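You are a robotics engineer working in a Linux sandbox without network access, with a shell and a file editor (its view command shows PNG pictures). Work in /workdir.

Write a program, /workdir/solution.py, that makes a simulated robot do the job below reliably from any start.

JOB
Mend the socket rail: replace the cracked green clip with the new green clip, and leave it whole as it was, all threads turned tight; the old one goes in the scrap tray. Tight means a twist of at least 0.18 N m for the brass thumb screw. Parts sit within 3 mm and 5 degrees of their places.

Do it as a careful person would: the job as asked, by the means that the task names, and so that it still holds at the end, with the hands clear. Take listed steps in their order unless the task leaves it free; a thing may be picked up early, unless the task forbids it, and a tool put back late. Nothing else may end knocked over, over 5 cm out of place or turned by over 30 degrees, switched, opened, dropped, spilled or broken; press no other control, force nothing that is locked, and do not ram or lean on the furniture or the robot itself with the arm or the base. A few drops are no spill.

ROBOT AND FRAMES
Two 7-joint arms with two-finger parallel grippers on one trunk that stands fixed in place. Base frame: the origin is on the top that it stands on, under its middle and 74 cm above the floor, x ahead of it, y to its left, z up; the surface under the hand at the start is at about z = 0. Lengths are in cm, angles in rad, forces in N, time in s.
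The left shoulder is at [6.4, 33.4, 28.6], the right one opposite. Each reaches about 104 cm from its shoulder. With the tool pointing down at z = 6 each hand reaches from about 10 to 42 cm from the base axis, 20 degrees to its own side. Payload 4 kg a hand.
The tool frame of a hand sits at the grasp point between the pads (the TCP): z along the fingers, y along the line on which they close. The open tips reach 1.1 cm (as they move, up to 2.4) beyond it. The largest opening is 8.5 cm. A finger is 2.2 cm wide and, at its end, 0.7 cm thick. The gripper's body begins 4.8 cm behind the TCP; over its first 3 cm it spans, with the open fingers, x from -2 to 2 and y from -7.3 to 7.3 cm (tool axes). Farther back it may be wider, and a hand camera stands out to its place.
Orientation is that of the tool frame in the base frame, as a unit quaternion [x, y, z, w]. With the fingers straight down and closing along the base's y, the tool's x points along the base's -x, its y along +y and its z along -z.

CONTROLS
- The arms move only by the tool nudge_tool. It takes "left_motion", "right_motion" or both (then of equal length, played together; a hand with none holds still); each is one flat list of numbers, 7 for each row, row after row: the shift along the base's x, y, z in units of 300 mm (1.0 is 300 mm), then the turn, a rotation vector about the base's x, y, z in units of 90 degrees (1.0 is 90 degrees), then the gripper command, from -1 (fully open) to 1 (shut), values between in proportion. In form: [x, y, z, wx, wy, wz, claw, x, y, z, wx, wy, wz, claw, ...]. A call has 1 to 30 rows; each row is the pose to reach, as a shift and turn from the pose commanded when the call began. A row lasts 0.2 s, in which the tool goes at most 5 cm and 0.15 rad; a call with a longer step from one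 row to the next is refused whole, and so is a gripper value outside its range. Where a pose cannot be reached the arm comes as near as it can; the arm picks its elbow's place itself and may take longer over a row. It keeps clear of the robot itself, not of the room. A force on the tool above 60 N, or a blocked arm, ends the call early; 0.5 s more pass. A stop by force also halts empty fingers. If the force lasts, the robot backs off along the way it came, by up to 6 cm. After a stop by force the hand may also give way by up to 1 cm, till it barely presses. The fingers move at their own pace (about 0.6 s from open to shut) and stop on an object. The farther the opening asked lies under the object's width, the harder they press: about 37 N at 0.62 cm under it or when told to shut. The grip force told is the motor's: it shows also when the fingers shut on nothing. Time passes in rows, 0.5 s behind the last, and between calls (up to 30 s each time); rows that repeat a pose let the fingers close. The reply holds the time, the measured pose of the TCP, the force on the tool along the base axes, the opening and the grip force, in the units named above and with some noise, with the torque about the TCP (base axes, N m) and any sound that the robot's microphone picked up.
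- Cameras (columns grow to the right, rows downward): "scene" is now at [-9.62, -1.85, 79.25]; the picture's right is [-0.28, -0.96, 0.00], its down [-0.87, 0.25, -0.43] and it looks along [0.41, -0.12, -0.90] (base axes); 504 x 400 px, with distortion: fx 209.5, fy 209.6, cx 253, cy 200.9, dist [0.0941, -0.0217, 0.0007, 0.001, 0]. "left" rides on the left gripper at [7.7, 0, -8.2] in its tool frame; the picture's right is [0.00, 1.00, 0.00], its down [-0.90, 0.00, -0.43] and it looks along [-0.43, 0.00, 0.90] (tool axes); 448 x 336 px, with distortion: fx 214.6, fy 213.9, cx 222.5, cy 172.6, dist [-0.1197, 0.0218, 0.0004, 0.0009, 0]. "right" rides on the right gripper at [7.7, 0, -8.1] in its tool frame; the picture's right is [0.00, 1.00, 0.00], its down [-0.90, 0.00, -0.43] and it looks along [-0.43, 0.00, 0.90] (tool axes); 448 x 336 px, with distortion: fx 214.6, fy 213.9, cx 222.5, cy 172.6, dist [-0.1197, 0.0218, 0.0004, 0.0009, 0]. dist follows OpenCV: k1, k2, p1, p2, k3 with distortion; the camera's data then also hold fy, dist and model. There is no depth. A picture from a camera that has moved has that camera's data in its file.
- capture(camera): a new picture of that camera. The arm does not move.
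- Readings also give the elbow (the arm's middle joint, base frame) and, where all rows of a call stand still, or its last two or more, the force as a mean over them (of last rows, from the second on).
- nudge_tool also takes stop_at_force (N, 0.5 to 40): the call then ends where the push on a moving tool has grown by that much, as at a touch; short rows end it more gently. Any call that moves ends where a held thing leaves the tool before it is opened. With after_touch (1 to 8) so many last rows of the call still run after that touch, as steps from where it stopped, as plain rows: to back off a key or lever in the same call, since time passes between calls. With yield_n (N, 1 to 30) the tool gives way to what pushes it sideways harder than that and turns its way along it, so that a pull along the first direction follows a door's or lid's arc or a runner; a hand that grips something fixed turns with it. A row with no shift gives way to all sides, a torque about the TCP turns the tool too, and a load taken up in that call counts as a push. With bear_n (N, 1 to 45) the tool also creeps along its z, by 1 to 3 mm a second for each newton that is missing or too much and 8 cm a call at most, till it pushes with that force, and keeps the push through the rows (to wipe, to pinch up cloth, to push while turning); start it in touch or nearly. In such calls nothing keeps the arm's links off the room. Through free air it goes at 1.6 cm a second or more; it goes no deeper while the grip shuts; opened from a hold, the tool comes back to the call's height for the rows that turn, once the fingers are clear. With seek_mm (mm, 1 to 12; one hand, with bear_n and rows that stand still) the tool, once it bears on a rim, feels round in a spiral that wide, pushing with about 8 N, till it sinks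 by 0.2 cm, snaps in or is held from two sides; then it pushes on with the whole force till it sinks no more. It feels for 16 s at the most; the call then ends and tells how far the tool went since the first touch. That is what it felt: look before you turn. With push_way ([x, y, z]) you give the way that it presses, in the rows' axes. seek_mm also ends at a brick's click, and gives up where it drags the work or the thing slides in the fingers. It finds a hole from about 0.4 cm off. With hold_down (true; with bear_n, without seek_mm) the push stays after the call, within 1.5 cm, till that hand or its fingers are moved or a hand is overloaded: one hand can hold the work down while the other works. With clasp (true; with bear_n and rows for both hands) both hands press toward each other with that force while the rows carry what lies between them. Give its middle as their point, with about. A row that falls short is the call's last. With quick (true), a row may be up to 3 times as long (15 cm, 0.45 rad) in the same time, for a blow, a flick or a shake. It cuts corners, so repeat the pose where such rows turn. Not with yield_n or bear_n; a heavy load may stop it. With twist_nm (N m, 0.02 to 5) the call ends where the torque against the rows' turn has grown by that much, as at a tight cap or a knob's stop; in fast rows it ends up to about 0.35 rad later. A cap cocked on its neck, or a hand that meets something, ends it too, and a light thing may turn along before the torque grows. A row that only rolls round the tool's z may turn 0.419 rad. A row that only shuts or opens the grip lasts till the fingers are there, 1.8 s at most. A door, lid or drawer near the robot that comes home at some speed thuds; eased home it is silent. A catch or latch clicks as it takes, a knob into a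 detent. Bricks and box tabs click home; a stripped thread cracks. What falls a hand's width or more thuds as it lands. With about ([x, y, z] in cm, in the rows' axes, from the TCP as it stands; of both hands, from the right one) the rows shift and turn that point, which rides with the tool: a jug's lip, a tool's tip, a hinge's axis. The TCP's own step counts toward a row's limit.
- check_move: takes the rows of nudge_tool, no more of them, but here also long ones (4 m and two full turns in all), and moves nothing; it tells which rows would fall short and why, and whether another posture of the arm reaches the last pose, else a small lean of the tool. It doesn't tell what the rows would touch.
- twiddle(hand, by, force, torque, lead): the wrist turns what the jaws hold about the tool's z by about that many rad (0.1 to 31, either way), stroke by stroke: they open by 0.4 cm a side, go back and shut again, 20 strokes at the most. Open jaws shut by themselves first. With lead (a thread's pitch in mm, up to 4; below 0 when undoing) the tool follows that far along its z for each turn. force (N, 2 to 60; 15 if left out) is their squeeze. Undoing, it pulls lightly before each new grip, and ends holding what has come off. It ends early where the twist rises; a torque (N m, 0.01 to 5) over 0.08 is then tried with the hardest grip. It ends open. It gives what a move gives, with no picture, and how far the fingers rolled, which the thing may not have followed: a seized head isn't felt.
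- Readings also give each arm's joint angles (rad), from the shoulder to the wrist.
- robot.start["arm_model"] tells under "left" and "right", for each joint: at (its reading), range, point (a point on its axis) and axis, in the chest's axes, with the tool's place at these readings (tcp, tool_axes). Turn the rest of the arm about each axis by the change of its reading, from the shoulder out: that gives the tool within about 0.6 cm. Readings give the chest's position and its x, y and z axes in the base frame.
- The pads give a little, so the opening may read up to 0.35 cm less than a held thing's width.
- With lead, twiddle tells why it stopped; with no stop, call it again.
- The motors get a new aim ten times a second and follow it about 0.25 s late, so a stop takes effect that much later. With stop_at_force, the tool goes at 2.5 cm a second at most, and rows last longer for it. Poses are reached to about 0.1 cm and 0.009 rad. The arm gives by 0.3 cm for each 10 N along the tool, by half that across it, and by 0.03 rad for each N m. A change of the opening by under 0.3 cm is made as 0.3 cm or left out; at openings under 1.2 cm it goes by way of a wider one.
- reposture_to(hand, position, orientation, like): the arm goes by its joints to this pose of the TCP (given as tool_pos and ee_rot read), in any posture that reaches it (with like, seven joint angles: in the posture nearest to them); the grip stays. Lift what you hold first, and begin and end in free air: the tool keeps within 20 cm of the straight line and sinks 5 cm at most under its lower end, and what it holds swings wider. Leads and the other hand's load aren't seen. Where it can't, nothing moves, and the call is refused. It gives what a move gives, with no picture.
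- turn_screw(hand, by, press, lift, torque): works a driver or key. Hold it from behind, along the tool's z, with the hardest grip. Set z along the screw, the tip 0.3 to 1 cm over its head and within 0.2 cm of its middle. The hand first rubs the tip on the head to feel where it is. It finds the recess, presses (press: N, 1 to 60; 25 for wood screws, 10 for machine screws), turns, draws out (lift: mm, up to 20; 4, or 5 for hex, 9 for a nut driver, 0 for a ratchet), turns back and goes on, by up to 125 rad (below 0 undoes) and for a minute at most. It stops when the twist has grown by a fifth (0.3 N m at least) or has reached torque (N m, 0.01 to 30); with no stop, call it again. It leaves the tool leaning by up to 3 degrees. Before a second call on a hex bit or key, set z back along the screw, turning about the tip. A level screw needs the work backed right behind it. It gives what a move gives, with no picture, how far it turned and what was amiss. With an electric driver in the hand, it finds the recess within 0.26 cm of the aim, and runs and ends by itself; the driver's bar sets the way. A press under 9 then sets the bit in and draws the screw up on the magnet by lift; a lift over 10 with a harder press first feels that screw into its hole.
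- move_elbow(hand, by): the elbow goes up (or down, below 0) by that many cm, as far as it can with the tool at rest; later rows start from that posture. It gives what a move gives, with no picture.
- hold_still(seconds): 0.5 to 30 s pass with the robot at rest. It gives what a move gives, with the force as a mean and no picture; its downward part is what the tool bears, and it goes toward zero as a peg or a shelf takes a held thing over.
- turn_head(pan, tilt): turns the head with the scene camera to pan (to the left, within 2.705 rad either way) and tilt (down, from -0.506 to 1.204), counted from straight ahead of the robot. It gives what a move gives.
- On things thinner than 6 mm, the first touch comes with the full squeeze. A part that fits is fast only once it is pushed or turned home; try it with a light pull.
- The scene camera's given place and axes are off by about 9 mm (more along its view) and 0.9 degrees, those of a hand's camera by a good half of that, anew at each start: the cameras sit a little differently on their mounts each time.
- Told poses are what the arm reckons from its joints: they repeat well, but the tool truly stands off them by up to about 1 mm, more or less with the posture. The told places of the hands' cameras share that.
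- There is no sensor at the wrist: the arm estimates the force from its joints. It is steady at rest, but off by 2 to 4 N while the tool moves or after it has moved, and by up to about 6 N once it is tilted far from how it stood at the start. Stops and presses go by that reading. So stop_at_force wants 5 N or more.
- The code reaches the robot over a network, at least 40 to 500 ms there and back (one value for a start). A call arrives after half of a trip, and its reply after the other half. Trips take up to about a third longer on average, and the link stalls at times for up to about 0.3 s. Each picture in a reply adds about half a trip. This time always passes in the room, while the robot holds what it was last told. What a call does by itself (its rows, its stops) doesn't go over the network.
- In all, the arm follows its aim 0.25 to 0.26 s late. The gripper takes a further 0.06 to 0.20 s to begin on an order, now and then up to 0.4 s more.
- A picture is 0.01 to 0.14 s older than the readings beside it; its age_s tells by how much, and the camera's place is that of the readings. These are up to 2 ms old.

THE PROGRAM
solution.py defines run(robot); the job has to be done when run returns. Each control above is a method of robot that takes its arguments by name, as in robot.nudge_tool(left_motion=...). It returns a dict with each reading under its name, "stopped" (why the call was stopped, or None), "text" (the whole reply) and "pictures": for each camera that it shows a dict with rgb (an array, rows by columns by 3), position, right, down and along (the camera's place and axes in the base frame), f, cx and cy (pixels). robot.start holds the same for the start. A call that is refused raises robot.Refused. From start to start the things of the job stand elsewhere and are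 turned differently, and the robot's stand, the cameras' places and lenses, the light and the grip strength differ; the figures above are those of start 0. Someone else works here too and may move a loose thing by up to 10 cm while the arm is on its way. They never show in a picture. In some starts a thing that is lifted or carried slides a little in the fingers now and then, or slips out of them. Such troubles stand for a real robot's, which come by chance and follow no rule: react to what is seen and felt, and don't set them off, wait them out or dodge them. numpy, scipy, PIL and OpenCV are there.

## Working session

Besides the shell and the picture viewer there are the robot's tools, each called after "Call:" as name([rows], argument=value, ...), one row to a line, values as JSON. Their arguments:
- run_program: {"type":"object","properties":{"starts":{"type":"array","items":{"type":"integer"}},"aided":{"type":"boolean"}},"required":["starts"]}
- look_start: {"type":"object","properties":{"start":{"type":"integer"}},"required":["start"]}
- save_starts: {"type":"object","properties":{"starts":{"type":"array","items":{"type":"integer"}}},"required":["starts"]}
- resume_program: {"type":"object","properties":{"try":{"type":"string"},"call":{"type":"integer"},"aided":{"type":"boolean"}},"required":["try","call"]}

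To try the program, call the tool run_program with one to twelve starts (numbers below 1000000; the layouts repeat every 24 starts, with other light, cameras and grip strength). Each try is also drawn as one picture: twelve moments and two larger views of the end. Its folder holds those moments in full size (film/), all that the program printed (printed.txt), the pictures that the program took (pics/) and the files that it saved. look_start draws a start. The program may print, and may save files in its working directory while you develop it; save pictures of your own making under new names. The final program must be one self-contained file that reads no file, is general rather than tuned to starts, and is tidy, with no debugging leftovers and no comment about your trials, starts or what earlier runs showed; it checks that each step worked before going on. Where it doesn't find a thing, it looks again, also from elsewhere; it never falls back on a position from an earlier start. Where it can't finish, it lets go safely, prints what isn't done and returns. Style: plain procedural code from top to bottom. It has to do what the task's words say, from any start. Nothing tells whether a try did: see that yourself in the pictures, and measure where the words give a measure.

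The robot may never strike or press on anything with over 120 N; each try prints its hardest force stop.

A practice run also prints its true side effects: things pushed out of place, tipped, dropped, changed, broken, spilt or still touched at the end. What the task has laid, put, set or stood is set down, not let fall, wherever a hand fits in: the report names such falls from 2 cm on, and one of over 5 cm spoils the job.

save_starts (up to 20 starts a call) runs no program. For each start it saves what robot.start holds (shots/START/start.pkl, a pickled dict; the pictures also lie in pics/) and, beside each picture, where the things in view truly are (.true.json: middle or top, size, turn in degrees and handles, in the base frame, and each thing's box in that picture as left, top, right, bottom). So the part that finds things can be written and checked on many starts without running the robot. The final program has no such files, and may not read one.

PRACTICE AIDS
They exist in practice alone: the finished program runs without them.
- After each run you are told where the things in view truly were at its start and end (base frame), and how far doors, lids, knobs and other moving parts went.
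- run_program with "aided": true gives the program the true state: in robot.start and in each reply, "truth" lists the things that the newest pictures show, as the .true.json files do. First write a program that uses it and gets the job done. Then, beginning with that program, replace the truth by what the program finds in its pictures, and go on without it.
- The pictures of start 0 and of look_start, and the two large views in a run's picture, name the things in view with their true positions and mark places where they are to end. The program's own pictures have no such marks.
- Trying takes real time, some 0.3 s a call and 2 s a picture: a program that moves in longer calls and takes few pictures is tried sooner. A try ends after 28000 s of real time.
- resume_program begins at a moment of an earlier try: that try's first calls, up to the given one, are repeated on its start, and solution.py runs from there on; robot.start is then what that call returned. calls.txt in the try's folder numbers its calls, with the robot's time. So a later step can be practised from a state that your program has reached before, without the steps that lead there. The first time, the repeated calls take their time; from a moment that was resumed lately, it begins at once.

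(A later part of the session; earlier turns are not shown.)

```bash
cd /workdir; cat src/c_motion.py
```

```text
# ---------------------------------------------------------------- moving

def to_arm(hand, tools):
    """Tool poses as their arm sees them: the wrist's bearing and distance, the TCP's height, pitch, lean and roll."""
    x, y, _ = (tools[:, :3, 3] - WRIST * tools[:, :3, 2] - SHOULDER[hand]).T
    angles = Rotation.from_matrix((pose(yaw=-np.arctan2(y, x)) @ tools @ DOWN)[:, :3, :3]).as_euler('YXZ')
    return np.c_[np.arctan2(y, x), np.hypot(x, y), tools[:, 2, 3], angles]


def from_arm(hand, values):
    tools = pose(z=values[:, 2], yaw=values[:, 0])
    wrist = SHOULDER[hand][:2] + values[:, 1:2] * tools[:, :2, 0]
    tools[:, :3, :3] = tools[:, :3, :3] @ Rotation.from_euler('YXZ', values[:, 3:]).as_matrix() @ DOWN[:3, :3]
    tools[:, :2, 3] = wrist + WRIST * tools[:, :2, 2]
    return tools


def stretch(hand, tools):
    return norm(tools[:, :3, 3] - WRIST * tools[:, :3, 2] - SHOULDER[hand], axis=1)


def elbow_for(hand, tools):
    """Where the elbow is at these tool poses when it stands as high as it can."""
    x, y, z = (tools[:, :3, 3] - WRIST * tools[:, :3, 2] - SHOULDER[hand]).T
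    span = stretch(hand, tools)
    rise = np.arccos(np.clip((UPPER_ARM ** 2 + span ** 2 - FOREARM ** 2) / (2 * UPPER_ARM * span), -1, 1))
    return SHOULDER[hand] + UPPER_ARM * pose(yaw=np.arctan2(y, x), pitch=-rise - np.arcsin(z / span))[:, :3, 0]


def way_to(w, hand, tools):
    """How much work it is to get the hand to these poses, the other hand's making way included."""
    change = to_arm(hand, tools) - to_arm(hand, where(w, hand)[None])
    return abs(change) @ (0.2, 0.005, 0.005, 0.2, 0.2, 0.2) + (0 if w.parked[OTHER[hand]] else 0.7)


def room_around(w, points, fixed, ignore=None):
    """The distance from points to the nearest of the fixed solids and the things, save what `ignore` carries."""
    solids = [(solid.middle, solid) for solid in fixed]
    for name in w.on:
        if not rides(w, name, ignore):
            place = where(w, name)
            solids += [(place @ solid.middle, solid) for solid in SHAPES[name]]
    flat = np.ascontiguousarray(points.reshape(-1, 3).T)
    room = np.full(flat.shape[1], np.inf)
    for middle, solid in solids:
        beyond = np.maximum(abs(middle[:3, :3].T @ (flat - middle[:3, 3:])) - solid.half[:, None], 0)
        room = np.minimum(room, np.sqrt((beyond * beyond).sum(0)) - solid.skin)
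    return room.reshape(points.shape[:-1])


def hand_balls(opening):
    """The hand as balls in the tool frame: x, y, z, radius."""
    y, z = opening / 2, finger_reach(opening)
    side = np.array([(0.8, y + 0.35, z - 0.3, 0.35), (-0.8, y + 0.35, z - 0.3, 0.35), (0, y + 0.7, z - 1.6, 0.8),
                     (0, y + 0.7, z - 3, 0.9), (1.2, y + 0.6, z - 4.7, 0.9), (-1.2, y + 0.6, z - 4.7, 0.9),
                     (0, y + 2, z - 5.6, 1.4), (0, 5.2, -8, 1.8), (5.5, 2.5, -17, 3)])
    middle = [(0, 0, -10.5, 4.3), (0, 0, -15, 4.6), (0, 0, -20, 4.6), (0, 0, -25, 4.8), (7.7, 0, -9.5, 2.5),
              (6, 0, -12.5, 2.5)]
    return np.vstack([side, side * (1, -1, 1, 1), middle])


def load_balls(w, hand):
    """What the hand holds, as balls in the tool frame."""
    lattice = grid((-1, 0, 1), (-1, 0, 1), (-1, 1))
    points = [point for name in riders(w, hand) for solid in SHAPES[name]
              for point in apply(inv(where(w, hand)) @ where(w, name) @ solid.middle, lattice * solid.half)]
    return np.c_[np.reshape(points, (-1, 3)), np.zeros(len(points))]


def clearance(w, hand, tools, balls, ignore=None, alone=False):
    """For each tool pose, the room round the arm and the hand's balls; below 0 where it collides or can't reach."""
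    shoulder, span = SHOULDER[hand], stretch(hand, tools)
    bearing, _, _, _, lean, roll = to_arm(hand, tools).T
    wrist, elbow = tools[:, :3, 3] - WRIST * tools[:, :3, 2], elbow_for(hand, tools)
    elbow_ahead = np.sum((elbow - shoulder) * pose(yaw=bearing)[:, :3, 0], 1)
    result = np.min([3 * (span - 24.6), 3 * (72.9 - span), 30 * (2.85 - abs(bearing)), elbow_ahead - 1,
                     30 * (2.85 - abs(roll) - abs(lean)), np.sum((wrist - elbow) * tools[:, :3, 2], 1) + 12], 0)
    able = result > -8
    wrist, elbow, along = wrist[able, None], elbow[able, None], np.linspace(0, 1, 6)[:, None]
    points = np.concatenate([apply(tools[able], balls[:, :3]), wrist + along * (elbow - wrist),
                             elbow + along[1:4] * (shoulder - elbow)], 1)
    radii = np.r_[balls[:, 3], [6] * 9]
    fixed = TRUNK + [HEAD] + ([] if alone else arm_solids(w, OTHER[hand]))
    room = np.min([room_around(w, points, fixed, ignore or hand),
                   points[..., 2], (w.wall_offsets - points[..., :2] @ w.wall_normals.T).min(2)], 0)
    result[able] = np.minimum(result[able], (room - radii).min(1))
    return result


def follow(w, hand, tools, opening=None, **options):
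    """Send the tool through poses, one a row. False if the arm was stopped or fell short."""
    if opening is not None:
        w.jaws[hand] = opening
    for first in range(0, len(tools), 20):
        start, part = where(w, hand), np.asarray(tools)[first:first + 20]
        turns = Rotation.from_matrix(part[:, :3, :3] @ start[:3, :3].T).as_rotvec()
        rows = np.c_[(part[:, :3, 3] - start[:3, 3]) / 30, turns / (np.pi / 2),
                     np.full(len(part), 1 - 2 * w.jaws[hand] / WIDE_OPEN)]
        w.told = w.robot.nudge_tool(**{hand + '_motion': np.vstack([rows, rows[-1]]).ravel().tolist()}, **options)
        if w.told['stopped'] or not near(where(w, hand), part[-1], 0.6, 0.05):
            return False
    return True


def line(start, goal, step):
    distance, angle = apart(start, goal)
    share = np.linspace(0, 1, int(max(distance / step, angle / 0.12)) + 2)[1:, None]
    turn = Rotation.from_matrix(goal[:3, :3] @ start[:3, :3].T).as_rotvec()
    tools = pose(*(start[:3, 3] + share * (goal[:3, 3] - start[:3, 3])).T)
    tools[:, :3, :3] = Rotation.from_rotvec(share * turn).as_matrix() @ start[:3, :3]
    return tools


def glide(w, hand, goal, step=2.0, **options):
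    return follow(w, hand, line(where(w, hand), goal, step), **options)


def set_jaws(w, hand, opening):
    if opening != w.jaws[hand]:
        follow(w, hand, [where(w, hand)] * 3, opening)


def raise_elbow(w, hand):
    """The elbow swings out as the tool rolls; bring it back up to where the ways are planned for."""
    sag = elbow_for(hand, where(w, hand)[None])[0] - w.told[hand + '_elbow']
    if norm(sag) > 8:
        w.told = w.robot.move_elbow(hand=hand, by=sag[2])


def sweep(hand, keys, step):
    """Tool poses along the legs between key poses, which are given as the arm sees them, with a halt at each."""
    legs = [keys[:1]]
    for a, b in zip(keys, keys[1:]):
        rough = from_arm(hand, np.linspace(a, b, 6))
        distance, angle = apart(rough[1:], rough[:-1])
        count = 5 * max(distance.max() / step, angle.max() / min(0.13, 0.08 * step))
        if count > 0.02:
            legs += [np.linspace(a, b, int(count) + 2)[1:], [b]]
    return from_arm(hand, np.vstack(legs + [keys[-1]]))


def route(w, hand, start, goal, opening):
    """Key poses of a short and low free way from start to goal, or None. Legs are checked only as they are needed."""
    ends = np.array([start, goal])
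    a, b = to_arm(hand, ends)
    balls = np.vstack([hand_balls(opening), load_balls(w, hand)])
    margin, height_cost = (1.0, 0.3) if riders(w, hand) else (1.5, 0.01)
    room = clearance(w, hand, ends, balls)
    if room[1] < -0.1:
        return None

    def free(tools):
        gone = norm(tools[:, None, :2, 3] - ends[:, :2, 3], axis=2)
        wanted = (np.minimum(room / 2, room - 0.05) + gone * margin / 8).min(1)
        return clearance(w, hand, tools, balls) >= np.minimum(wanted, margin)

    chance = np.random.default_rng(0)
    keys = a + chance.random((500, 6)) * (b - a) + chance.normal(size=(500, 6)) * (0.25, 9, 0, 0.15, 0.1, 0.6)
    keys = np.r_[[a, b] * 11, keys * (1, 1, 0, 1, 1, 1)]
    lifts = np.resize(np.repeat((0, 1.2, 2.4, 4, 6, 8, 11, 15, 20, 26, 34), 2), len(keys))
    keys[:, 2] = np.maximum(keys[:, 2], min(a[2], b[2]) + lifts)
    keys = keys[free(from_arm(hand, keys)) & (keys[:, 1] > 15) & (abs(keys[:, 5]) < np.pi)]
    heights = keys[:, 2] - keys[:, 2].min()
    costs = norm((keys[:, None] - keys) * (40, 1, 1, 30, 30, 10), axis=2)
    costs = 5 + costs * (1 + height_cost * np.maximum(heights[:, None], heights))
    for _ in range(700):
        towards_goal = dijkstra(costs.T.copy(), indices=1, return_predecessors=True)[1]
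        path = [0]
        while towards_goal[path[-1]] >= 0:
            path.append(towards_goal[path[-1]])
        blocked = [leg for leg in zip(path, path[1:]) if not free(sweep(hand, keys[[*leg]], 1.2)).all()]
        if not blocked:
            return keys[path] if len(path) > 1 else None
        for leg in blocked:
            costs[leg] = np.inf
            costs[[*leg]] += 1
    return None


def travel(w, hand, goal, opening=None):
    """Take the hand, and what it holds, round everything to a pose. False if it didn't get there."""
    opening = opening or w.jaws[hand]
    if opening < w.jaws[hand] and where(w, hand)[2, 3] > 12:
        set_jaws(w, hand, opening)
    keys = route(w, hand, where(w, hand), goal, w.told[hand + '_gripper_width'])
    w.parked[hand] = False
    if keys is None:
        return False
    tools = sweep(hand, keys, 2.0 if riders(w, hand) else 4.0)
    for part in np.array_split(tools, len(tools) // 9 + 1):
        if not follow(w, hand, part):
            return False
        raise_elbow(w, hand)
    set_jaws(w, hand, opening)
    return True


def park(w, hand):
    """Take a hand as far out of the other's way as the room allows."""
    if w.parked[hand]:
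        return
    tools = from_arm(hand, grid(np.arange(-1.5, 1.6, 0.25), (26, 36), (16, 32), [0], [0], [0]))
    work = np.vstack([corners(w, name)[:, :2] for name in ('board', 'tray', 'new') if name in w.on])
    swept = np.linspace(work, SHOULDER[OTHER[hand]][:2], 8).reshape(-1, 2)
    away = norm(tools[:, None, :2, 3] - swept, axis=2).min(1)
    room = clearance(w, hand, tools, hand_balls(WIDE_OPEN))
    merit = np.minimum(away, 32) / 4 + np.minimum(room, 3) / 4 - way_to(w, hand, tools)
    if not any(room[k] > 0.6 and travel(w, hand, tools[k]) for k in np.argsort(-merit)):
        raise RuntimeError(f'the {hand} hand finds no way to a resting place')
    w.parked[hand] = True


def visit(w, point, distance, hands=HANDS, skip=0, earlier=()):
    """Bring a hand's camera over a point on the table, far from the earlier views. Gives the hand, or None."""
    yaw, pitch = grid(np.arange(12) * np.pi / 6, (-0.5, -0.25, 0, 0.25, 0.5, 0.75)).T
    tools = pose(*point[:2], 2, yaw, -pitch) @ DOWN @ pose(z=-distance)
    eyes = apply(tools, [(7.7, 0, -8.2)])
    sight = eyes + np.linspace(0, 0.85, 12)[:, None] * ((*point[:2], 2) - eyes)
    open_sight = np.minimum(room_around(w, sight, TRUNK).min(1), 3)
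    novelty = np.min([norm(eyes[:, 0] - view.eye[:3, 3], axis=1) for view in earlier], 0, initial=25) / 2
    options = []
    for hand in hands:
        room = np.clip(clearance(w, hand, tools, hand_balls(WIDE_OPEN), alone=True) - 0.6, 0, 4)
        cramped = np.maximum(32 - stretch(hand, tools), 0) / 8
        cost = way_to(w, hand, tools) + abs(pitch - 0.25) + cramped - open_sight - novelty - room / 2
        options += [(cost[k], hand, k) for k in np.flatnonzero(room)]
    for _, hand, k in sorted(options)[skip:skip + 4]:
        park(w, OTHER[hand])
        if travel(w, hand, tools[k], WIDE_OPEN):
            return hand
    return None
```

```bash
cd /workdir; cat src/d_handle.py
```

```text
# ---------------------------------------------------------------- keeping track of things

def over(w, name, place, margin=0):
    return name in w.on and all(abs(inv(where(w, name)) @ place)[:2, 3] < SHAPES[name][0].half[:2] + margin)


def ground(w, name, place):
    """What a loose part rests on at this place."""
    for clip in ('cracked', 'new') if name == 'green socket' else ():
        if norm((where(w, clip) - place)[:2, 3]) < 0.8 and lean_of(place) < 0.5:
            return clip
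    return 'board' if over(w, 'board', place) else 'tray' if over(w, 'tray', place) else 'table'


def landmark(w, name):
    """What to look at in order to find a thing: for a socket on a clip, that clip."""
    return w.on[name] if w.on[name] in CLIPS else name


def resting(w, place, on):
    return pose(*place[:2, 3], where(w, on)[2, 3] + TOPS[on], yaw_of(place))


def vacant(w, name, place):
    """Whether a thing could be at this place; two clips, or a clip and the end stop, cannot share one."""
    blocks = {*CLIPS, 'stop'}
    return name not in blocks or all(apart(where(w, other), place)[0] > 3 for other in blocks & set(w.on) - {name})


def candidates(w, view, name, around, spread):
    """Rough poses within `spread` of `around` at which a thing may be, each with what it would rest on."""
    for level in (0, BOARD_TOP) if name in PARTS else [around[2, 3]]:
        best = spot(w, view, name, pose(*around[:2, 3], level, yaw_of(around)), spread)
        for turn in () if best is None else (0, np.pi / 2) if name in PARTS else [0]:
            guess = best @ pose(yaw=turn)
            if guess[:3, 0] @ around[:3, 0] < 0 and name != 'leaflet':
                guess = guess @ pose(yaw=np.pi)
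            on = ground(w, name, guess) if name in PARTS else None
            yield resting(w, guess, on) if on else guess, on


def see(w, view, name, spread=0):
    """Update where a thing is from a view: close to where it was, or else within `spread`. False if it isn't seen."""
    around, on = where(w, name if name in w.on else 'board'), None
    place, support = fit(w, view, name, around) if name in w.on else (None, 0)
    if spread and support < (0.65 if name == 'cracked' else 0.8):
        to_beat = support + 0.1
        for guess, below in candidates(w, view, name, around, spread):
            found, match = fit(w, view, name, fit(w, view, name, guess, 0.8)[0])
            merit = match - 0.08 * abs(found[:3, 1] @ around[:3, 0])
            if merit > to_beat and vacant(w, name, found):
                place, support, on, to_beat = found, match, below, merit
    if support < (0.4 if name in ('leaflet', 'cracked', 'tray') else 0.55):
        return False
    note(w, name, place, on)
    return True


def pin(w, view, mark):
    """A dark hole is a sharper landmark than an outline: if it shows well, shift what carries it to fit it."""
    place, support = fit(w, view, mark, where(w, mark))
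    if support > 0.75:
        note(w, w.on[mark], pose(*(place - where(w, mark))[:3, 3]) @ where(w, w.on[mark]))


def look(w, hand, name):
    """Look with a hand's camera for a thing, and for the board if that is close by. False if the thing isn't seen."""
    view = capture(w, hand)
    if over(w, 'board', where(w, hand), 10) and see(w, view, 'board'):
        pin(w, view, 'hole')
    elif rides(w, name, 'board'):
        return False
    if name == 'board' or toppled(w, name):
        return True
    seen = see(w, view, name, 0 if engaged(w, name) or name == 'tray' else 14)
    if seen and w.on['green socket'] == name and not engaged(w, name):
        pin(w, view, 'green socket')
    return seen


def search(w, name):
    """Look for a thing from more and more places until a hand's camera has seen it from close by; gives that view."""
    last = where(w, name if name in w.on else 'board')[:2, 3]
    behind_arms = [top[:2] * 1.45 for top in SHOULDER.values()]
    ring = [last + 22 * np.array([np.cos(angle), np.sin(angle)]) for angle in np.arange(6) * np.pi / 3]
    points = [last] * (name in w.on) + sorted(behind_arms, key=lambda point: norm(point - last))[:1] + ring
    for skip, point in product((0, 5), points):
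        hand = visit(w, point, 20, skip=skip)
        if not any(see(w, capture(w, camera), name, 70) for camera in (hand, 'scene') if camera):
            continue
        hand = visit(w, where(w, name)[:2, 3], 12 if name in CLIPS else 18, skip=skip)
        if hand:
            view = capture(w, hand)
            if name != 'board' and rides(w, name, 'board'):
                see(w, view, 'board')
            if see(w, view, name, 12):
                return view
    raise RuntimeError(f'the {TITLES[name]} is nowhere to be seen')


def recover(w, name):
    """Find a part that has fallen, however it lies, from several sides; the socket may have come off its clip."""
    for _ in range(4):
        last, views = where(w, name), []
        for _ in range(4):
            views.append(capture(w, visit(w, last[:2, 3], 12, earlier=views) or 'scene'))
        place, score = lie_of(w, views, name)
        if name == 'green socket':
            place = place @ pose(yaw=np.arctan2(place[2, 1], place[2, 0]))
        if score > 0.015:
            note(w, name, place, ground(w, name, place))
            if not toppled(w, name):
                note(w, name, resting(w, place, w.on[name]))
            if apart(place, last)[0] < 7:
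                break
    else:
        raise RuntimeError(f'the {TITLES[name]} has fallen and is nowhere to be seen')
    if name == 'new' and w.on['green socket'] != 'cracked':
        on_stud = where(w, name) @ pose(z=CLIP_TOP)
        elsewhere = where(w, 'green socket')
        note(w, 'green socket', on_stud, name)
        if toppled(w, name) or max(fit(w, view, 'green socket', on_stud)[1] for view in views) < 0.75:
            note(w, 'green socket', elsewhere, 'table')
            recover(w, 'green socket')


# ---------------------------------------------------------------- handling things

def lying_grasps(w, name, half):
    """Ways to hold a toppled part by its middle, from any side that is up; a socket also by its ends."""
    place, axes = where(w, name), (0, 1, 2) if name == 'green socket' else (0, 1)
    axis, side, pitch = grid(axes, (0, np.pi), np.arange(42) * 0.15).T
    across = pose(0, 0, half[2], yaw=(axis == 0) * np.pi / 2, roll=(axis == 2) * np.pi / 2)
    tools, widths = place @ across @ pose(yaw=side, pitch=pitch), 2 * half[axis.astype(int)]
    tilt, skew = lean_of(tools @ DOWN), abs(tools[:, 2, 1])
    tools[:, 2, 3] = np.maximum(tools[:, 2, 3], 0.3 + 0.3 * np.cos(tilt) + 1.1 * np.sin(tilt))
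    tools = inv(place) @ tools @ pose(z=0.3 - finger_reach(widths))
    usable = (tilt < 1.1) & (skew < 0.45)
    return tools[usable], widths[usable], (tilt + 4 * skew)[usable]


def grasps(w, name):
    """Ways to hold a thing: tool poses in its frame, its width between the fingers, and how awkward each way is."""
    half = np.max([solid.half for solid in SHAPES[name]], 0)
    if toppled(w, name):
        return lying_grasps(w, name, half)
    if name == 'screw':
        yaws, pitches, tips = np.arange(12) * np.pi / 6, [0], 2.8
    elif name == 'green socket':
        yaws, pitches, tips = np.arange(8) * np.pi / 4, (0, 0.2, 0.4), 1.5
    else:
        yaws, pitches, tips = np.arange(4) * np.pi / 2, np.arange(-4, 6) * 0.15, 0.55
    yaw, pitch = grid(yaws, pitches).T
    widths = 2 * np.where(abs(np.cos(yaw)) > 0.7, half[1], half[0])
    height = tips + 0.6 * np.cos(pitch) + 0.8 * abs(np.sin(pitch))
    tools = pose(0, 0, height, yaw, -pitch) @ DOWN @ pose(z=0.6 - finger_reach(widths))
    return tools, widths, 3 * abs(pitch) + (pitch < 0) + (widths > 2 * half[1]) * (6 if name == 'stop' else 1)


def effort(w, name, places):
    """How awkward it is to hold a thing at each of the places: hands x grasps x places, infinite where impossible."""
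    tools, widths, awkward = grasps(w, name)
    spins = pose(yaw=np.arange(0, 2 * np.pi, 0.4 if name == 'screw' else 7))
    costs = np.full((2, len(tools), len(places)), np.inf)
    for (h, hand), width in product(enumerate(HANDS), set(widths)):
        at = (np.asarray(places)[None] @ tools[widths == width, None]).reshape(-1, 4, 4)
        balls, span = np.vstack(hand_balls(width + SLACK) @ spins), stretch(hand, at)
        fingers, body = (np.minimum(*(clearance(w, hand, each, balls[part], name, True) for each in (at, at @ HOVER)))
                         for part in (balls[:, 3] < 1, balls[:, 3] >= 1))
        cost = np.maximum([5 * (0.3 - fingers), 1.5 - body, (30 - span) / 8, (span - 70) / 6], 0).sum(0)
        costs[h, widths == width] = np.where(np.minimum(fingers, body) < 0, np.inf, cost).reshape(-1, len(places))
    return costs + awkward[:, None] / 2


def free_places(w, name, point):
    """Places on the table round a point, in line with the board, that leave room for a thing and the fingers."""
    board = where(w, 'board')
    places = board @ pose(*grid(np.arange(-45, 46, 3), np.r_[-44.7:-8:3, 8.7:30:3]).T)
    feet = [corners(w, each) for each in ('board', 'tray', 'leaflet', 'new')] + [solid.corners for solid in TRUNK]
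    feet = np.vstack(feet)
    sides = ConvexHull(feet[feet[:, 2] < 0.5, :2]).equations
    on_table = (places[:, :2, 3] @ sides[:, :2].T + sides[:, 2]).max(1) < 0
    places = places[on_table & (room_around(w, places[:, :3, 3] + (0, 0, 1), TRUNK, name) > 4.4)]
    distance = norm(places[:, :2, 3] - point[:2], axis=1)
    return places[np.argsort(distance)[:50]], np.sort(distance)[:50]


def can_carry(w, hand, name, grasp, width, goal):
    held = SimpleNamespace(**vars(w) | {'on': w.on | {name: hand}, 'at': w.at | {name: inv(grasp)}})
    return route(held, hand, above(w, name, where(w, name)) @ grasp, above(w, name, goal) @ grasp, width) is not None


def above(w, name, place):
    """Where a carried thing is just clear of a place."""
    return pose(z=1.1 + HANGS.get(name, 0) + 2.6 * (ground(w, name, place) == 'tray')) @ place


def approach(w, name, goals, extra=0.0, sliding=False):
    """Put open fingers round a thing, in a grasp that also suits one of the goals (all of them, for sliding).

    Gives the grip: its hand, grasp and width, the goal's number, and what the thing is on. None if no grasp serves.
    """
    tools, widths, _ = grasps(w, name)
    setbacks, only_hidden = np.zeros((2, len(tools), 1)), False
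    if sliding:
        setbacks[:, widths > widths.min()] = np.inf
    for _ in range(14):
        place, mark = where(w, name), landmark(w, name)
        costs = effort(w, name, np.r_[[place], goals()])
        there = costs[..., 1:].max(2, keepdims=True) if sliding else costs[..., 1:] + extra
        costs = costs[..., :1] + there + setbacks + [way_to(w, hand, place @ tools)[:, None] for hand in HANDS]
        h, g, goal = np.unravel_index(costs.argmin(), costs.shape)
        if costs[h, g, goal] == np.inf:
            return None
        hand, grasp = HANDS[h], tools[g]
        park(w, OTHER[hand])
        if name != 'screw' and not sliding and not can_carry(w, hand, name, grasp, widths[g], goals()[goal]):
            setbacks[h, g] += 3
        elif not travel(w, hand, place @ grasp @ HOVER, widths[g] + SLACK):
            setbacks[h, g] += 10
        elif not look(w, hand, mark) and not only_hidden:
            setbacks[h, g] += 1
            search(w, 'board')
            if not engaged(w, mark):
                search(w, mark)
            only_hidden = near(where(w, name), place, 0.8, 0.15)
        elif near(where(w, name), place, 0.8, 0.15):
            target = where(w, name) @ grasp
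            if glide(w, hand, target @ HOVER) and glide(w, hand, target, 0.5, stop_at_force=9):
                return SimpleNamespace(name=name, hand=hand, grasp=grasp, width=widths[g], goal=goal, on=w.on[name])
            setbacks[h, g] += 2
            glide(w, hand, target @ HOVER)
    raise RuntimeError(f'the fingers do not get round the {TITLES[name]}')


def settle(w, hand, target):
    """Take out what is left of the tool's error."""
    return near(where(w, hand), target, 0.08, 0.01) or glide(w, hand, target)


def holding(w, grip):
    return abs(w.told[grip.hand + '_gripper_width'] - grip.width) < 0.35 and w.told[grip.hand + '_grip_force'] > 8


def take(w, name, goals, extra=0.0, sliding=False):
    """Grip a thing as approach() chooses. Gives the grip, or None."""
    for _ in range(4):
        grip = approach(w, name, goals, extra, sliding)
        if grip is None:
            return None
        set_jaws(w, grip.hand, grip.width - SQUEEZE)
        if holding(w, grip):
            note(w, name, where(w, grip.hand) @ inv(grip.grasp), grip.hand)
            return grip
        withdraw(w, grip.hand, max(grip.width, w.told[grip.hand + '_gripper_width']))
        if toppled(w, name):
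            recover(w, name)
        else:
            see(w, search(w, 'board'), landmark(w, name), 20)
    raise RuntimeError(f'the {TITLES[name]} cannot be gripped')


def withdraw(w, hand, width):
    set_jaws(w, hand, min(width + SLACK, WIDE_OPEN))
    glide(w, hand, where(w, hand) @ HOVER, 1.5)


def release(w, grip, on):
    """Let go of a thing that now rests on `on`, and back off."""
    note(w, grip.name, resting(w, where(w, grip.name), on), on)
    if grip.name == 'stop':
        note(w, 'screw', where(w, 'stop') @ SCREW_IN_STOP)
    withdraw(w, grip.hand, grip.width)


def lower(w, grip, place):
    """Lower the held thing until it rests on a place; a socket feels about for its stud. False if it stays high."""
    shifts, leeway = [(0, 0)], 1.2
    if grip.name == 'green socket':
        shifts, leeway = [(0, 0), (0.35, 0), (-0.35, 0), (0, 0.35), (0, -0.35), (0.7, 0), (-0.7, 0)], 0.8
    for x, y in shifts:
        aim = place @ pose(*apply(pose(yaw=yaw_of(grip.grasp)), [(x, y, 0)])[0])
        settle(w, grip.hand, above(w, grip.name, aim) @ grip.grasp)
        glide(w, grip.hand, aim @ grip.grasp, 0.25, stop_at_force=7)
        if near(where(w, grip.name), aim, leeway, 0.05):
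            return True
        glide(w, grip.hand, above(w, grip.name, aim) @ grip.grasp, 0.5)
    return False


def set_down(w, grip, on, goal):
    """Carry the held thing to its goal on `on` and let go. Failing that, put it back, or find it if it has fallen."""
    hand, name, origin, righting = grip.hand, grip.name, where(w, grip.name), toppled(w, grip.name)

    def bring_over(place):
        return holding(w, grip) and travel(w, hand, above(w, name, place) @ grip.grasp) and holding(w, grip)

    glide(w, hand, above(w, name, origin) @ grip.grasp, 0.5)
    if name == 'stop':
        note(w, 'screw', where(w, 'stop') @ SCREW_IN_STOP @ pose(z=-HANGS['stop']))
    for _ in range(3):
        place = goal()
        if bring_over(place) and (on == 'table' or look(w, hand, on)) and near(goal(), place, 0.8, 0.15):
            if lower(w, grip, goal()) and holding(w, grip):
                release(w, grip, on)
                if righting or not look(w, hand, landmark(w, name)):
                    recover(w, name)
                return w.on[name] == on and not toppled(w, name)
    if bring_over(origin) and lower(w, grip, origin):
        release(w, grip, grip.on)
        search(w, 'board' if on == 'table' else on)
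    elif holding(w, grip):
        raise RuntimeError(f'the {TITLES[name]} cannot be set down')
    else:
        release(w, grip, ground(w, name, where(w, name)))
    recover(w, name)
    return False


def stopovers(w, name, goals, extra):
    """Places on the table where a thing can be gripped anew, and their costs; a toppled one is turned up for them."""
    if not toppled(w, name):
        places, distance = free_places(w, name, (where(w, name) + goals[0])[:3, 3] / 2)
        onward = (effort(w, name, places) + (effort(w, name, goals) + extra).min(2, keepdims=True)).min((0, 1))
        return places, onward + distance / 20
    places, distance = free_places(w, name, goals[0][:3, 3])
    up = where(w, name)[2]
    k, lean, yaw = grid(range(0, len(places), 5), (0, 0.4, 0.8, np.pi / 2), np.arange(6) * np.pi / 3).T
    poses = places[k.astype(int)] @ pose(yaw=yaw, pitch=-lean) @ pose(yaw=-np.arctan2(up[1], up[0]))
    poses[:, 2, 3] -= np.hstack(clouds_of(name, poses))[..., 2].min(1)
    return poses, 8 * np.sqrt(lean) + distance[k.astype(int)] / 20


def carry(w, name, on, goals, extra=0.0):
    """Lift a thing and set it down on `on` at the handiest of the goals, by way of the table if need be."""
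    for _ in range(10):
        support, targets = on, goals
        grip = None if toppled(w, name) else take(w, name, goals, extra)
        if grip is None:
            places, costs = stopovers(w, name, goals(), extra)
            support, targets = 'table', lambda: places
            grip = take(w, name, targets, costs)
        if grip is None:
            break
        arrived = set_down(w, grip, support, lambda: targets()[grip.goal])
        if (arrived and targets is goals) or w.on[name] == on == 'tray':
            return grip.hand
    raise RuntimeError(f'the {TITLES[name]} cannot be brought to its place')


def slide(w, name, along):
    """Slide a clip along the rail's line, and check that the board has not simply come along."""
    for _ in range(4):
        grip = take(w, name, lambda: on_rail(w, np.linspace(along_rail(w, name), along, 6)), sliding=True)
        if grip is None:
            break
        start, end = on_rail(w, np.array([along_rail(w, name), along])) @ grip.grasp
        follow(w, grip.hand, np.r_[line(where(w, grip.hand), start, 0.3), line(start, end, 0.5)], stop_at_force=12)
        left_at = resting(w, where(w, name), 'board')
        release(w, grip, 'board')
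        if not look(w, grip.hand, name):
            search(w, 'board')
            note(w, name, left_at)
        if near(where(w, name), on_rail(w, along), 0.4, 0.1):
            return
    raise RuntimeError(f'the {TITLES[name]} does not slide to its place')
```

```bash
cd /workdir; cat src/e_job.py; cat src/z_dev.py; cat dev/lie.py dev/xdrop.py dev/ed.py; cat fk.sh tw.sh sw.sh
```

```text
# ---------------------------------------------------------------- the steps of the job

def find_board(w, view):
    guess = spot(w, view, 'board', pose(30, 0, 0, -np.pi / 2), 65)
    board, support = (None, 0) if guess is None else fit(w, view, 'board', guess, 1.0)
    if support < 0.6:
        return False
    lane = grid(np.arange(3, 17, 0.5), (-1, 0, 1), [BOARD_TOP + 1])
    boards = board @ pose(yaw=np.array([0, np.pi]))
    bare = sample(tint(view, 'wood'), project(view, apply(boards, lane))).mean(1)
    note(w, 'board', boards[bare.argmax()])
    for name, along in [*SEATS.items(), ('hole', HOLE)]:
        note(w, name, on_rail(w, along), 'board')
    for clip, colour in zip(SEATS, SOCKETS):
        note(w, colour + ' socket', where(w, clip) @ pose(z=CLIP_TOP), clip)
    note(w, 'screw', on_rail(w, HOLE) @ pose(z=-HANGS['stop']), 'stop')
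    return True


def survey(w):
    """Find everything, first roughly from the head and then closely, and calibrate the cameras."""
    open_views = {hand: [new_view(w, hand, w.told['pictures'][hand])] for hand in HANDS}
    for hand in HANDS:
        glide(w, hand, pose(z=max(34 - where(w, hand)[2, 3], 0)) @ where(w, hand), 3)
    pan, tilt = w.told['head pan, tilt']
    for turn in (0, 0.4, -0.4, 0.9, -0.9):
        if turn:
            w.told = w.robot.turn_head(pan=pan + turn, tilt=tilt)
        view = capture(w, 'scene')
        if ('board' in w.on or find_board(w, view)) and see(w, view, 'leaflet', 50):
            break
    else:
        raise RuntimeError('the board or the leaflet beside it is nowhere to be seen')
    for name in ('tray', 'new'):
        see(w, view, name, 70)

    # There is a wall behind the leaflet; whichever way it runs, all that is known so far is on this side of it.
    angles = yaw_of(where(w, 'leaflet')) + np.pi / 2 + np.linspace(-0.5, 0.5, 7)
    w.wall_normals = np.c_[np.cos(angles), np.sin(angles)]
    robot = TRUNK + arm_solids(w, 'left') + arm_solids(w, 'right')
    w.wall_offsets = np.vstack([corners(w, name)[:, :2] @ w.wall_normals.T for name in w.on]
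                               + [solid.corners[:, :2] @ w.wall_normals.T + solid.skin for solid in robot]).max(0) + 2

    rough = where(w, 'board')
    for hand in sorted(HANDS, key=lambda hand: -norm(rough[:2, 3] - SHOULDER[hand][:2])):
        for skip in (0, 5, 10, 15):
            visit(w, rough[:2, 3], 20, [hand], skip)
            open_views[hand].append(capture(w, hand))
            if calibrate(w, hand, open_views[hand]):
                break
        else:
            raise RuntimeError(f'the {hand} camera does not make out its fingers')
    search(w, 'board')
    correction = where(w, 'board') @ inv(rough)
    if near(where(w, 'board'), rough, 5, 0.1):
        w.trim['scene'] = inv(view.eye) @ correction @ view.eye
        for name in {'leaflet', 'tray', 'new'} & set(w.on):
            note(w, name, correction @ where(w, name))
    for name in ('tray', 'new'):
        search(w, name)


def fetch_new_clip(w):
    """Stand the new clip beside the rail's open end, where it can be given the socket and be put on the rail."""
    places, distance = free_places(w, 'new', on_rail(w, ENTRY)[:3, 3])
    extra = distance / 6 + norm(places[:, :3, 3] - where(w, 'new')[:3, 3], axis=1) / 15
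    for name, up in (('new', pose()), ('green socket', pose(z=CLIP_TOP))):
        costs = effort(w, name, np.r_[[on_rail(w, ENTRY)], places] @ up)
        extra = extra + (costs[..., :1] + costs[..., 1:]).min((0, 1))
    carry(w, 'new', 'table', lambda: places, extra)


def wind_wrist(w, hand, angle):
    """Roll the upright tool until the wrist stands at that angle from the middle of its range."""
    tool, by = where(w, hand), angle - WRIST_SENSE[hand] * w.told[hand + '_joint angles'][6]
    follow(w, hand, pose(*tool[:3, 3], yaw_of(tool) - np.linspace(0, by, int(abs(by) / 0.12) + 2)) @ DOWN)
    raise_elbow(w, hand)


def twiddle(w, hand, by, **limit):
    """Turn the screw between the fingers by an angle, or until a stop. Gives how far it went, and what stopped it."""
    way, turned = float(np.sign(by)), 0
    for _ in range(12):
        if w.told[hand + '_grip_force'] < 5:
            wind_wrist(w, hand, -1.5 * way)
        w.told = w.robot.twiddle(hand=hand, by=way * min(abs(by) - turned, 12), lead=way, force=25, **limit)
        w.jaws[hand] = max(w.told[hand + '_gripper_width'] - SQUEEZE * (w.told[hand + '_grip_force'] > 5), 0)
        if w.jaws[hand] == 0:
            raise RuntimeError('the thumb screw has got out of the fingers')
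        turned += abs(w.told['fingers rolled'])
        if w.told['stopped'] or turned > abs(by) - 0.5:
            break
    return turned, w.told['stopped'] or ''


def unscrew(w, grip):
    """Turn the screw out of its thread. It is free, and stays held, once a light pull leaves the board behind."""
    hand = grip.hand
    for by in (THREAD + 2, 8, 8, 8):
        if 'come off' in twiddle(w, hand, -2)[1] or 'come off' in twiddle(w, hand, -by, torque=TIGHT / 2)[1]:
            return
        start = where(w, hand)
        set_jaws(w, hand, grip.width - SQUEEZE)
        glide(w, hand, pose(z=0.55) @ start, 0.1)
        if holding(w, grip) and w.told[hand + '_ft_force'][2] > -4.7:
            return
        glide(w, hand, start, 0.1)
    raise RuntimeError('the thumb screw does not come out')


def screw_in(w, hand):
    """Start the screw and turn it in. True if it ran the length of its thread and then stands firm against a twist."""
    follow(w, hand, where(w, hand) @ pose(z=0.15, yaw=np.linspace(0.1, 1, 10)))
    total, _ = twiddle(w, hand, 2)
    for _ in range(4):
        turned, reason = twiddle(w, hand, max(1.4 * THREAD - total, 1), torque=TIGHT)
        total += turned
        if 'torque' not in reason:
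            break
        if turned < 0.3:
            return total > 0.75 * THREAD
    return False


def take_screw(w, along):
    grip = take(w, 'screw', lambda: [on_rail(w, along)])
    if grip is None:
        raise RuntimeError('the thumb screw is out of reach')
    return grip


def push_screw(w, hand, along):
    """Slide the end stop along the rail by the held screw, whose tip hangs just over the board, and lower the tip."""
    tool = where(w, hand)
    target = pose(*on_rail(w, along)[:2, 3], tool[2, 3], yaw_of(tool)) @ DOWN
    if not glide(w, hand, target, 0.4, stop_at_force=12):
        target = where(w, hand)
    glide(w, hand, pose(z=-0.4) @ target, 0.1)


def leave_screw(w, grip, depth=0.0):
    """Let go of the screw, which stands in the end stop, and unwind the wrist."""
    along = along_rail(w, grip.hand)
    note(w, 'stop', on_rail(w, along) @ inv(SCREW_IN_STOP))
    note(w, 'screw', on_rail(w, along) @ pose(z=-depth), 'stop')
    withdraw(w, grip.hand, grip.width)
    wind_wrist(w, grip.hand, 0)


def undo_screw(w):
    """Undo the screw and, without taking it out of the end stop, draw the stop off the rail by it."""
    for _ in range(3):
        grip = take_screw(w, HOLE + 3)
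        unscrew(w, grip)
        if engaged(w, 'stop'):
            note(w, 'board', pose(*(where(w, 'screw') - where(w, 'hole'))[:2, 3]) @ where(w, 'board'))
        push_screw(w, grip.hand, HOLE + 3)
        leave_screw(w, grip)
        see(w, search(w, 'board'), 'stop', 6)
        if along_rail(w, 'stop') > ENTRY:
            return
    raise RuntimeError('the end stop does not come off the rail')


def set_stop_aside(w):
    places, distance = free_places(w, 'stop', on_rail(w, 17)[:3, 3])
    crowding = np.maximum(11 - norm(places[:, :3, 3] - where(w, 'new')[:3, 3], axis=1), 0)
    carry(w, 'stop', 'table', lambda: places, distance / 8 + crowding)


def slide_clips_off(w):
    slide(w, 'blue', 18.3)
    slide(w, 'orange', 14.3)
    slide(w, 'cracked', ENTRY)


def move_socket(w):
    carry(w, 'green socket', 'new', lambda: [where(w, 'new') @ pose(z=CLIP_TOP)])


def scrap_old_clip(w):
    carry(w, 'cracked', 'tray', lambda: where(w, 'tray') @ pose(z=TOPS['tray'], yaw=np.arange(12) * np.pi / 6))


def slide_clips_on(w):
    carry(w, 'new', 'board', lambda: [on_rail(w, ENTRY)])
    if w.on['green socket'] != 'new':
        move_socket(w)
    for name, seat in (('new', 'cracked'), ('orange', 'orange'), ('blue', 'blue')):
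        slide(w, name, SEATS[seat])


def refit_stop(w):
    """Stand the end stop behind the rail. If the screw leans in it, lifting the stop once more sets it upright."""
    for _ in range(3):
        hand = carry(w, 'stop', 'board', lambda: [on_rail(w, 12.6)])
        if look(w, hand, 'screw') and norm((w.at['screw'] - SCREW_IN_STOP)[:2, 3]) < 0.35:
            return


def tighten_screw(w):
    """Push the end stop home by its screw, and turn the screw into its hole until it is tight."""
    for _ in range(3):
        grip = take_screw(w, HOLE)
        glide(w, grip.hand, pose(z=0.3) @ where(w, grip.hand))
        push_screw(w, grip.hand, HOLE)
        if screw_in(w, grip.hand):
            leave_screw(w, grip, HANGS['stop'])
            return
        unscrew(w, grip)
        push_screw(w, grip.hand, HOLE + 5)
        leave_screw(w, grip)
    raise RuntimeError('the thumb screw does not take its thread')


def check_rail(w):
    """Look over the rail. A clip that its neighbours now hide counts as where it was seen when it went on."""
    view = search(w, 'board')
    for name, along in {'new': SEATS['cracked'], 'orange': SEATS['orange'], 'blue': SEATS['blue'], 'screw': HOLE}.items():
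        see(w, view, name)
        if norm((where(w, name) - on_rail(w, along))[:2, 3]) > 0.7:
            raise RuntimeError(f'the {TITLES[name]} is not in its place')


def clear_hands(w):
    for hand in HANDS:
        park(w, hand)


def let_go(w):
    """Set down whatever a hand still holds, right where it is, and lift the hand off it."""
    for hand in HANDS:
        if w.told[hand + '_grip_force'] > 8:
            glide(w, hand, pose(z=2.2 - where(w, hand)[2, 3]) @ where(w, hand), 0.3, stop_at_force=7)
        if where(w, hand)[2, 3] < 9:
            withdraw(w, hand, w.told[hand + '_gripper_width'])


STEPS = [('find the things', survey), ('undo the thumb screw', undo_screw), ('set the end stop aside', set_stop_aside),
         ('slide the clips off', slide_clips_off), ('fetch the new clip', fetch_new_clip),
         ('move the socket to the new clip', move_socket), ('scrap the cracked clip', scrap_old_clip),
         ('slide the clips on', slide_clips_on), ('put the end stop back', refit_stop),
         ('tighten the thumb screw', tighten_screw), ('check the rail', check_rail),
         ('take the hands clear', clear_hands)]


def run(robot):
    w = SimpleNamespace(robot=robot, told=robot.start, on={}, at={}, jaws=dict.fromkeys(HANDS, WIDE_OPEN),
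                        parked=dict.fromkeys(HANDS, False), trim=dict.fromkeys(HANDS + ('scene',), np.eye(4)))
    for number, (_, step) in enumerate(STEPS):
        try:
            step(w)
        except (RuntimeError, robot.Refused) as trouble:
            print(f'Stopped because {trouble}. Not done:', '; '.join(title for title, _ in STEPS[number:]))
            let_go(w)
            return
    print('The socket rail is mended.')


# ================= DEV HOOKS (logging only) =================
import pickle, os, sys, traceback, time
_LOG = open('log.txt', 'w', buffering=1); _N = [0]; _T = {}; _W = [None]
_TN = {'board': 'socket rail board', 'cracked': 'cracked green clip', 'new': 'green clip', 'stop': 'end stop', 'screw': 'brass thumb screw',
       **{c: c + ' clip' for c in ('red', 'white', 'yellow', 'orange', 'blue')}, **{c + ' socket': c + '-banded socket' for c in SOCKETS}}
def _log(*a):
    print('%6.1f' % (_W[0].told['t'] if _W[0] else 0), *a, file=_LOG)
def _r(v, n=2):
    return np.round(np.asarray(v, float), n).tolist()
def _err(w, name):
    if name not in w.on: return ''
    P = where(w, name); rel = inv(where(w, 'board')) @ P if 'board' in w.on and name != 'board' else P
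    s = 'at %s y%.1f' % (_r(rel[:3, 3]), np.degrees(yaw_of(rel))) + (' lean%.0f' % np.degrees(lean_of(P)) if lean_of(P) > .01 else '')
    t = _T.get(_TN.get(name))
    if t:
        c = corners(w, name); m = P[:3, 3] + P[:3, 2] * max(x.corners[:, 2].max() for x in SHAPES[name]) / 2
        s += ' ERR %s dz %.2f dyaw %.1f tilt %s' % (_r(m[:2] - t['centre'][:2]), c[:, 2].min() - t['foot_top_z'][0], (np.degrees(yaw_of(P)) - t['yaw'] + 90) % 180 - 90, t['tilt'])
    return s
def _swing(told, h):
    T = where(SimpleNamespace(told=told), h); a = T[:3, 3] - WRIST * T[:3, 2] - SHOULDER[h]; a /= norm(a)
    e = np.array(told[h + '_elbow']) - SHOULDER[h]; s = np.cross([0, 0, 1], a); s /= norm(s)
    return np.degrees(np.arctan2(e @ s, e @ np.cross(a, s)))
class _Spy:
    def __init__(s, r): s.r = r; s.start = r.start; s.Refused = r.Refused; s.n = 0
    def __getattr__(s, k):
        def call(**a):
            out = getattr(s.r, k)(**a); s.n += 1
            if k == 'capture':
                t = out.get('truth') or []
                _T.clear(); _T.update({x['name']: x for x in (t.get('things', t) if isinstance(t, dict) else t)})
                s.pic = out['pictures'][a['camera']]
                return out
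            h = a.get('hand') or ('left' if 'left_motion' in a else 'right')
            extra = [x for x in out['text'].split('\n') if not x.startswith(('left_', 'right_', 't:', 'chest', 'head', 'truth', 'left joints allow', 'right joints allow'))]
            who = [f.name for f in traceback.extract_stack()[-7:-1] if f.name not in ('follow', 'wrapped', 'glide')][-2:]
            if h + '_tool_pos' in out:
                print('%6.1f' % out['t'], '   #%d' % s.n, k[:5], h[0], '/'.join(who), _r(out[h + '_tool_pos']), 'f', _r(out[h + '_ft_force'], 1), 'w', out[h + '_gripper_width'], out[h + '_grip_force'],
                  'sw%.0f' % _swing(out, h), 'q7 %.2f' % out[h + '_joint angles'][6], ('STOP ' + out['stopped']) if out['stopped'] else '', ('!! ' + str(extra)) if extra else '', file=_LOG)
            return out
        return call
def _wrap(name, before=None, after=None):
    f = globals().get(name)
    if f is None: return
    def wrapped(w, *a, **k):
        _W[0] = w
        if before: before(w, *a, **k)
        r = f(w, *a, **k)
        if after: after(r, w, *a, **k)
        return r
    globals()[name] = wrapped
def _state(w):
    d = {k: v for k, v in vars(w).items() if k != 'robot'}; d['told'] = {k: v for k, v in w.told.items() if k != 'pictures'}
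    return d
def _cap(r, w, camera):
    _N[0] += 1; os.makedirs('v', exist_ok=True)
    pickle.dump(dict(w=_state(w), pic=dict(w.robot.pic), camera=camera, truth=dict(_T), call=w.robot.n), open('v/%03d.pkl' % _N[0], 'wb'))
_wrap('capture', None, _cap)
def _extra(r, w, hand, opening):
    if w.told[hand + '_grip_force'] > 8: capture(w, hand); _log('  inhand v%d' % _N[0])
_wrap('set_jaws', None, _extra)
_SUP = []
_wrap('fit', None, lambda r, w, *a, **k: _SUP.append(round(float(r[1]), 2)))
_wrap('see', lambda *a, **k: _SUP.clear(), lambda r, w, view, name, *a, **k: _log('  see v%d' % _N[0], view.camera[0], name, 'ok' if r else 'MISS', _SUP, _err(w, name)))
_wrap('calibrate', None, lambda r, w, hand, *a: _log('calibrate', hand, r, _r(w.trim[hand][:3, 3]), _r(np.degrees(Rotation.from_matrix(w.trim[hand][:3, :3]).as_rotvec()))))
_wrap('route', None, lambda r, w, hand, *a: r is None and _log('NOROUTE', hand))
_wrap('follow', None, lambda r, w, hand, tools, *a, **k: (not r or apart(where(w, hand), tools[-1])[0] > .15) and _log('SHORT' if not r else 'off', _r(apart(where(w, hand), tools[-1]), 3)))
_wrap('approach', None, lambda r, w, name, *a, **k: _log('approach', name, r and (r.hand, round(np.degrees(yaw_of(r.grasp))), round(np.degrees(np.arcsin(r.grasp[2, 0]))))))
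_wrap('holding', None, lambda r, w, grip: r or _log('NOTHELD', grip.name, w.told[grip.hand + '_gripper_width']))
def _lie(r, w, views, name):
    P = r[0]; t = _T.get(_TN[name]); m = P[:3, 3] + P[:3, 2] * max(x.corners[:, 2].max() for x in SHAPES[name]) / 2
    _log('LIE v%d' % _N[0], name, 'score %.3f' % r[1], _r(m), 'lean %.0f yaw %.0f' % (np.degrees(lean_of(P)), np.degrees(yaw_of(P))), 'TRUE', t and (t['centre'], t['tilt'], t['yaw']))
_wrap('lie_of', None, _lie)
for _n in ('search', 'carry', 'slide', 'recover'):
    _wrap(_n, lambda w, name, *a, _n=_n, **k: _log(_n.upper(), name))
def _step(title, f):
    def g(w):
        _W[0] = w; _log('STEP', title, 'call', w.robot.n); pickle.dump(_state(w), open('state%d.pkl' % w.robot.n, 'wb')); f(w)
    return title, g
STEPS = [_step(*s) for s in STEPS]
_run = run
def run(robot):
    try:
        if robot.start['t'] > 1:
            import glob
            for f in sorted(glob.glob('/workdir/runs/*/state*.pkl'))[::-1]:
                d = pickle.load(open(f, 'rb'))
                if abs(d['told']['t'] - robot.start['t']) < 8 and all(norm(np.subtract(d['told'][h + '_tool_pos'], robot.start[h + '_tool_pos'])) < .3 for h in HANDS): break
            else: print('no state'); return
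            title = [l for l in open(os.path.dirname(f) + '/log.txt') if 'STEP' in l and l.split()[-1] == f.split('state')[-1][:-4]][0]
            k = [t in title for t, _ in STEPS].index(True); d.pop('told')
            STEPS[:k] = [('load', lambda w: vars(w).update(d))]
        _run(_Spy(robot))
    except Exception: print(traceback.format_exc()[-900:])
# lie.py run:lastview:name ...  replay lie_of, draw crops
exec(open('/workdir/dev/env.py').read())
TN={'cracked': 'cracked green clip', 'new': 'green clip', 'stop': 'end stop','green socket':'green-banded socket'}
def replay(run,n,name,ims=None):
    wv=[load(run,k) for k in range(n-3,n+1)];w=wv[-1][0];views=[v for _,v in wv]
    for w_,v in wv: v.blind=hidden(w_,v,name)
    t0=time.time();P,s=lie_of(w,views,name);t=[v.truth[TN[name]] for v in views if TN[name] in v.truth]
    m=P[:3,3]+P[:3,2]*max(x.corners[:,2].max() for x in SHAPES[name])/2
    print(run,n,name,'score %.3f'%s,'err',t and (m-t[-1]['centre']).round(2),'lean %.0f'%np.degrees(lean_of(P)),'true',t and t[-1]['tilt'],'axis',P[:3,2].round(2),'moved',t and round(norm(np.subtract(t[0]['centre'],t[-1]['centre'])),1),'%.0fs'%(time.time()-t0))
    for v in views if ims is not None else ():
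        c=project(v,m);M=np.array([[4,0,140-4*c[0]],[0,4,140-4*c[1]]]);im=cv2.warpAffine(((v.rgb/255)**.8*255).astype(np.uint8),M,(280,280),flags=cv2.INTER_CUBIC)
        for k,cl in enumerate(clouds_of(name,P)): cv2.polylines(im,[cv2.convexHull(((project(v,cl)-c)*4+140).astype(np.int32))],True,[(255,0,255),(0,255,255)][k])
        ims.append(im)
if __name__=='__main__':
    import re
    ims=[]
    for a in sys.argv[1:]:
        p=a.split(':')
        for l in open('/workdir/runs/'+p[0].replace('_','_start')+'/log.txt'):
            m=re.search(r'LIE v(\d+) (.*?) score',l)
            if m and (len(p)<2 or m[1] in p[1].split(',')): replay(p[0],int(m[1]),m[2],ims)
    sheet(ims[:24],4)
# practice only: open the fingers in mid-carry at given board-frame spots, to exercise the recovery
_travel=travel
def travel(w,hand,goal,opening=None):
    held=[n for n in w.on if w.on[n]==hand]
    if held and DROPS.get(held[0]):
        x,y=DROPS[held[0]].pop(0);p=apply(where(w,'board'),[(x,y,0)])[0];T=where(w,hand)
        up=max(0,goal[2,3]-T[2,3]);glide(w,hand,pose(z=up)@T)
        glide(w,hand,pose(*(p-where(w,held[0])[:3,3])[:2])@where(w,hand));j=w.jaws[hand]
        set_jaws(w,hand,j+1.8);glide(w,hand,pose(z=1.5)@where(w,hand));set_jaws(w,hand,j);_log('DROPPED',held[0]);return False
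    return _travel(w,hand,goal,opening)
def sub(f,*pairs):
    f='/workdir/src/'+[n for n in __import__('os').listdir('/workdir/src') if n.startswith(f)][0];s=open(f).read()
    for a,b in zip(pairs[::2],pairs[1::2]):
        assert s.count(a)==1,(s.count(a),a);s=s.replace(a,b)
    open(f,'w').write(s)
def redef(f,name,text):
    import re
    f='/workdir/src/'+[n for n in __import__('os').listdir('/workdir/src') if n.startswith(f)][0];s=open(f).read()
    m=re.search(r'^def '+name+r'\(.*?(?=\n\n\n|\Z)',s,re.S|re.M);assert m,name
    rest=s[m.end():]
    s=s[:m.start()]+text.strip('\n')+(rest or '\n') if text else s[:m.start()-3]+(rest or '\n');open(f,'w').write(s)
export OMP_NUM_THREADS=1 OPENBLAS_NUM_THREADS=1; python dev/fake.py $(seq 0 11) > /tmp/f1.txt 2>&1 & python dev/fake.py $(seq 12 23) > /tmp/f2.txt 2>&1; wait; cat /tmp/f1.txt /tmp/f2.txt | sed 's/Not done.*//; s/The socket rail is mended.//' | paste - - | cut -c1-300
# compact twiddle history
for d in "$@"; do echo -n "$d: "; grep '#[0-9]* twidd\|unscrew \[\|STEP tighten' runs/${d/_/_start}/log.txt | python -c "
import sys,re
for l in sys.stdin:
    if 'STEP' in l: print('||',end=' ');continue
    m=re.search(r'rolled: ([-\d.]+)',l)
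    if m: print('%.1f'%float(m[1])+('OFF' if 'come off' in l else 'T' if 'rose to' in l else 'HARD' if 'too hard' in l else '?' if 'STOP' in l else ''),end=' ')
    else: print('pull(%s)'%re.search(r'f \[.*?, .*?, (.*?)\]',l)[1],end=' ')
print()"; done
for r in "$@"; do echo -n "${r:5}: "; grep '#[0-9]* twidd' $r/log.txt | python -c "
import sys,re
print(*[re.search(r'twidd (.)',l)[1]+re.search(r'sw(\S+)',l)[1]+'/'+re.search(r'q7 (\S+)',l)[1][:-1] for l in sys.stdin][:18])"; done
```

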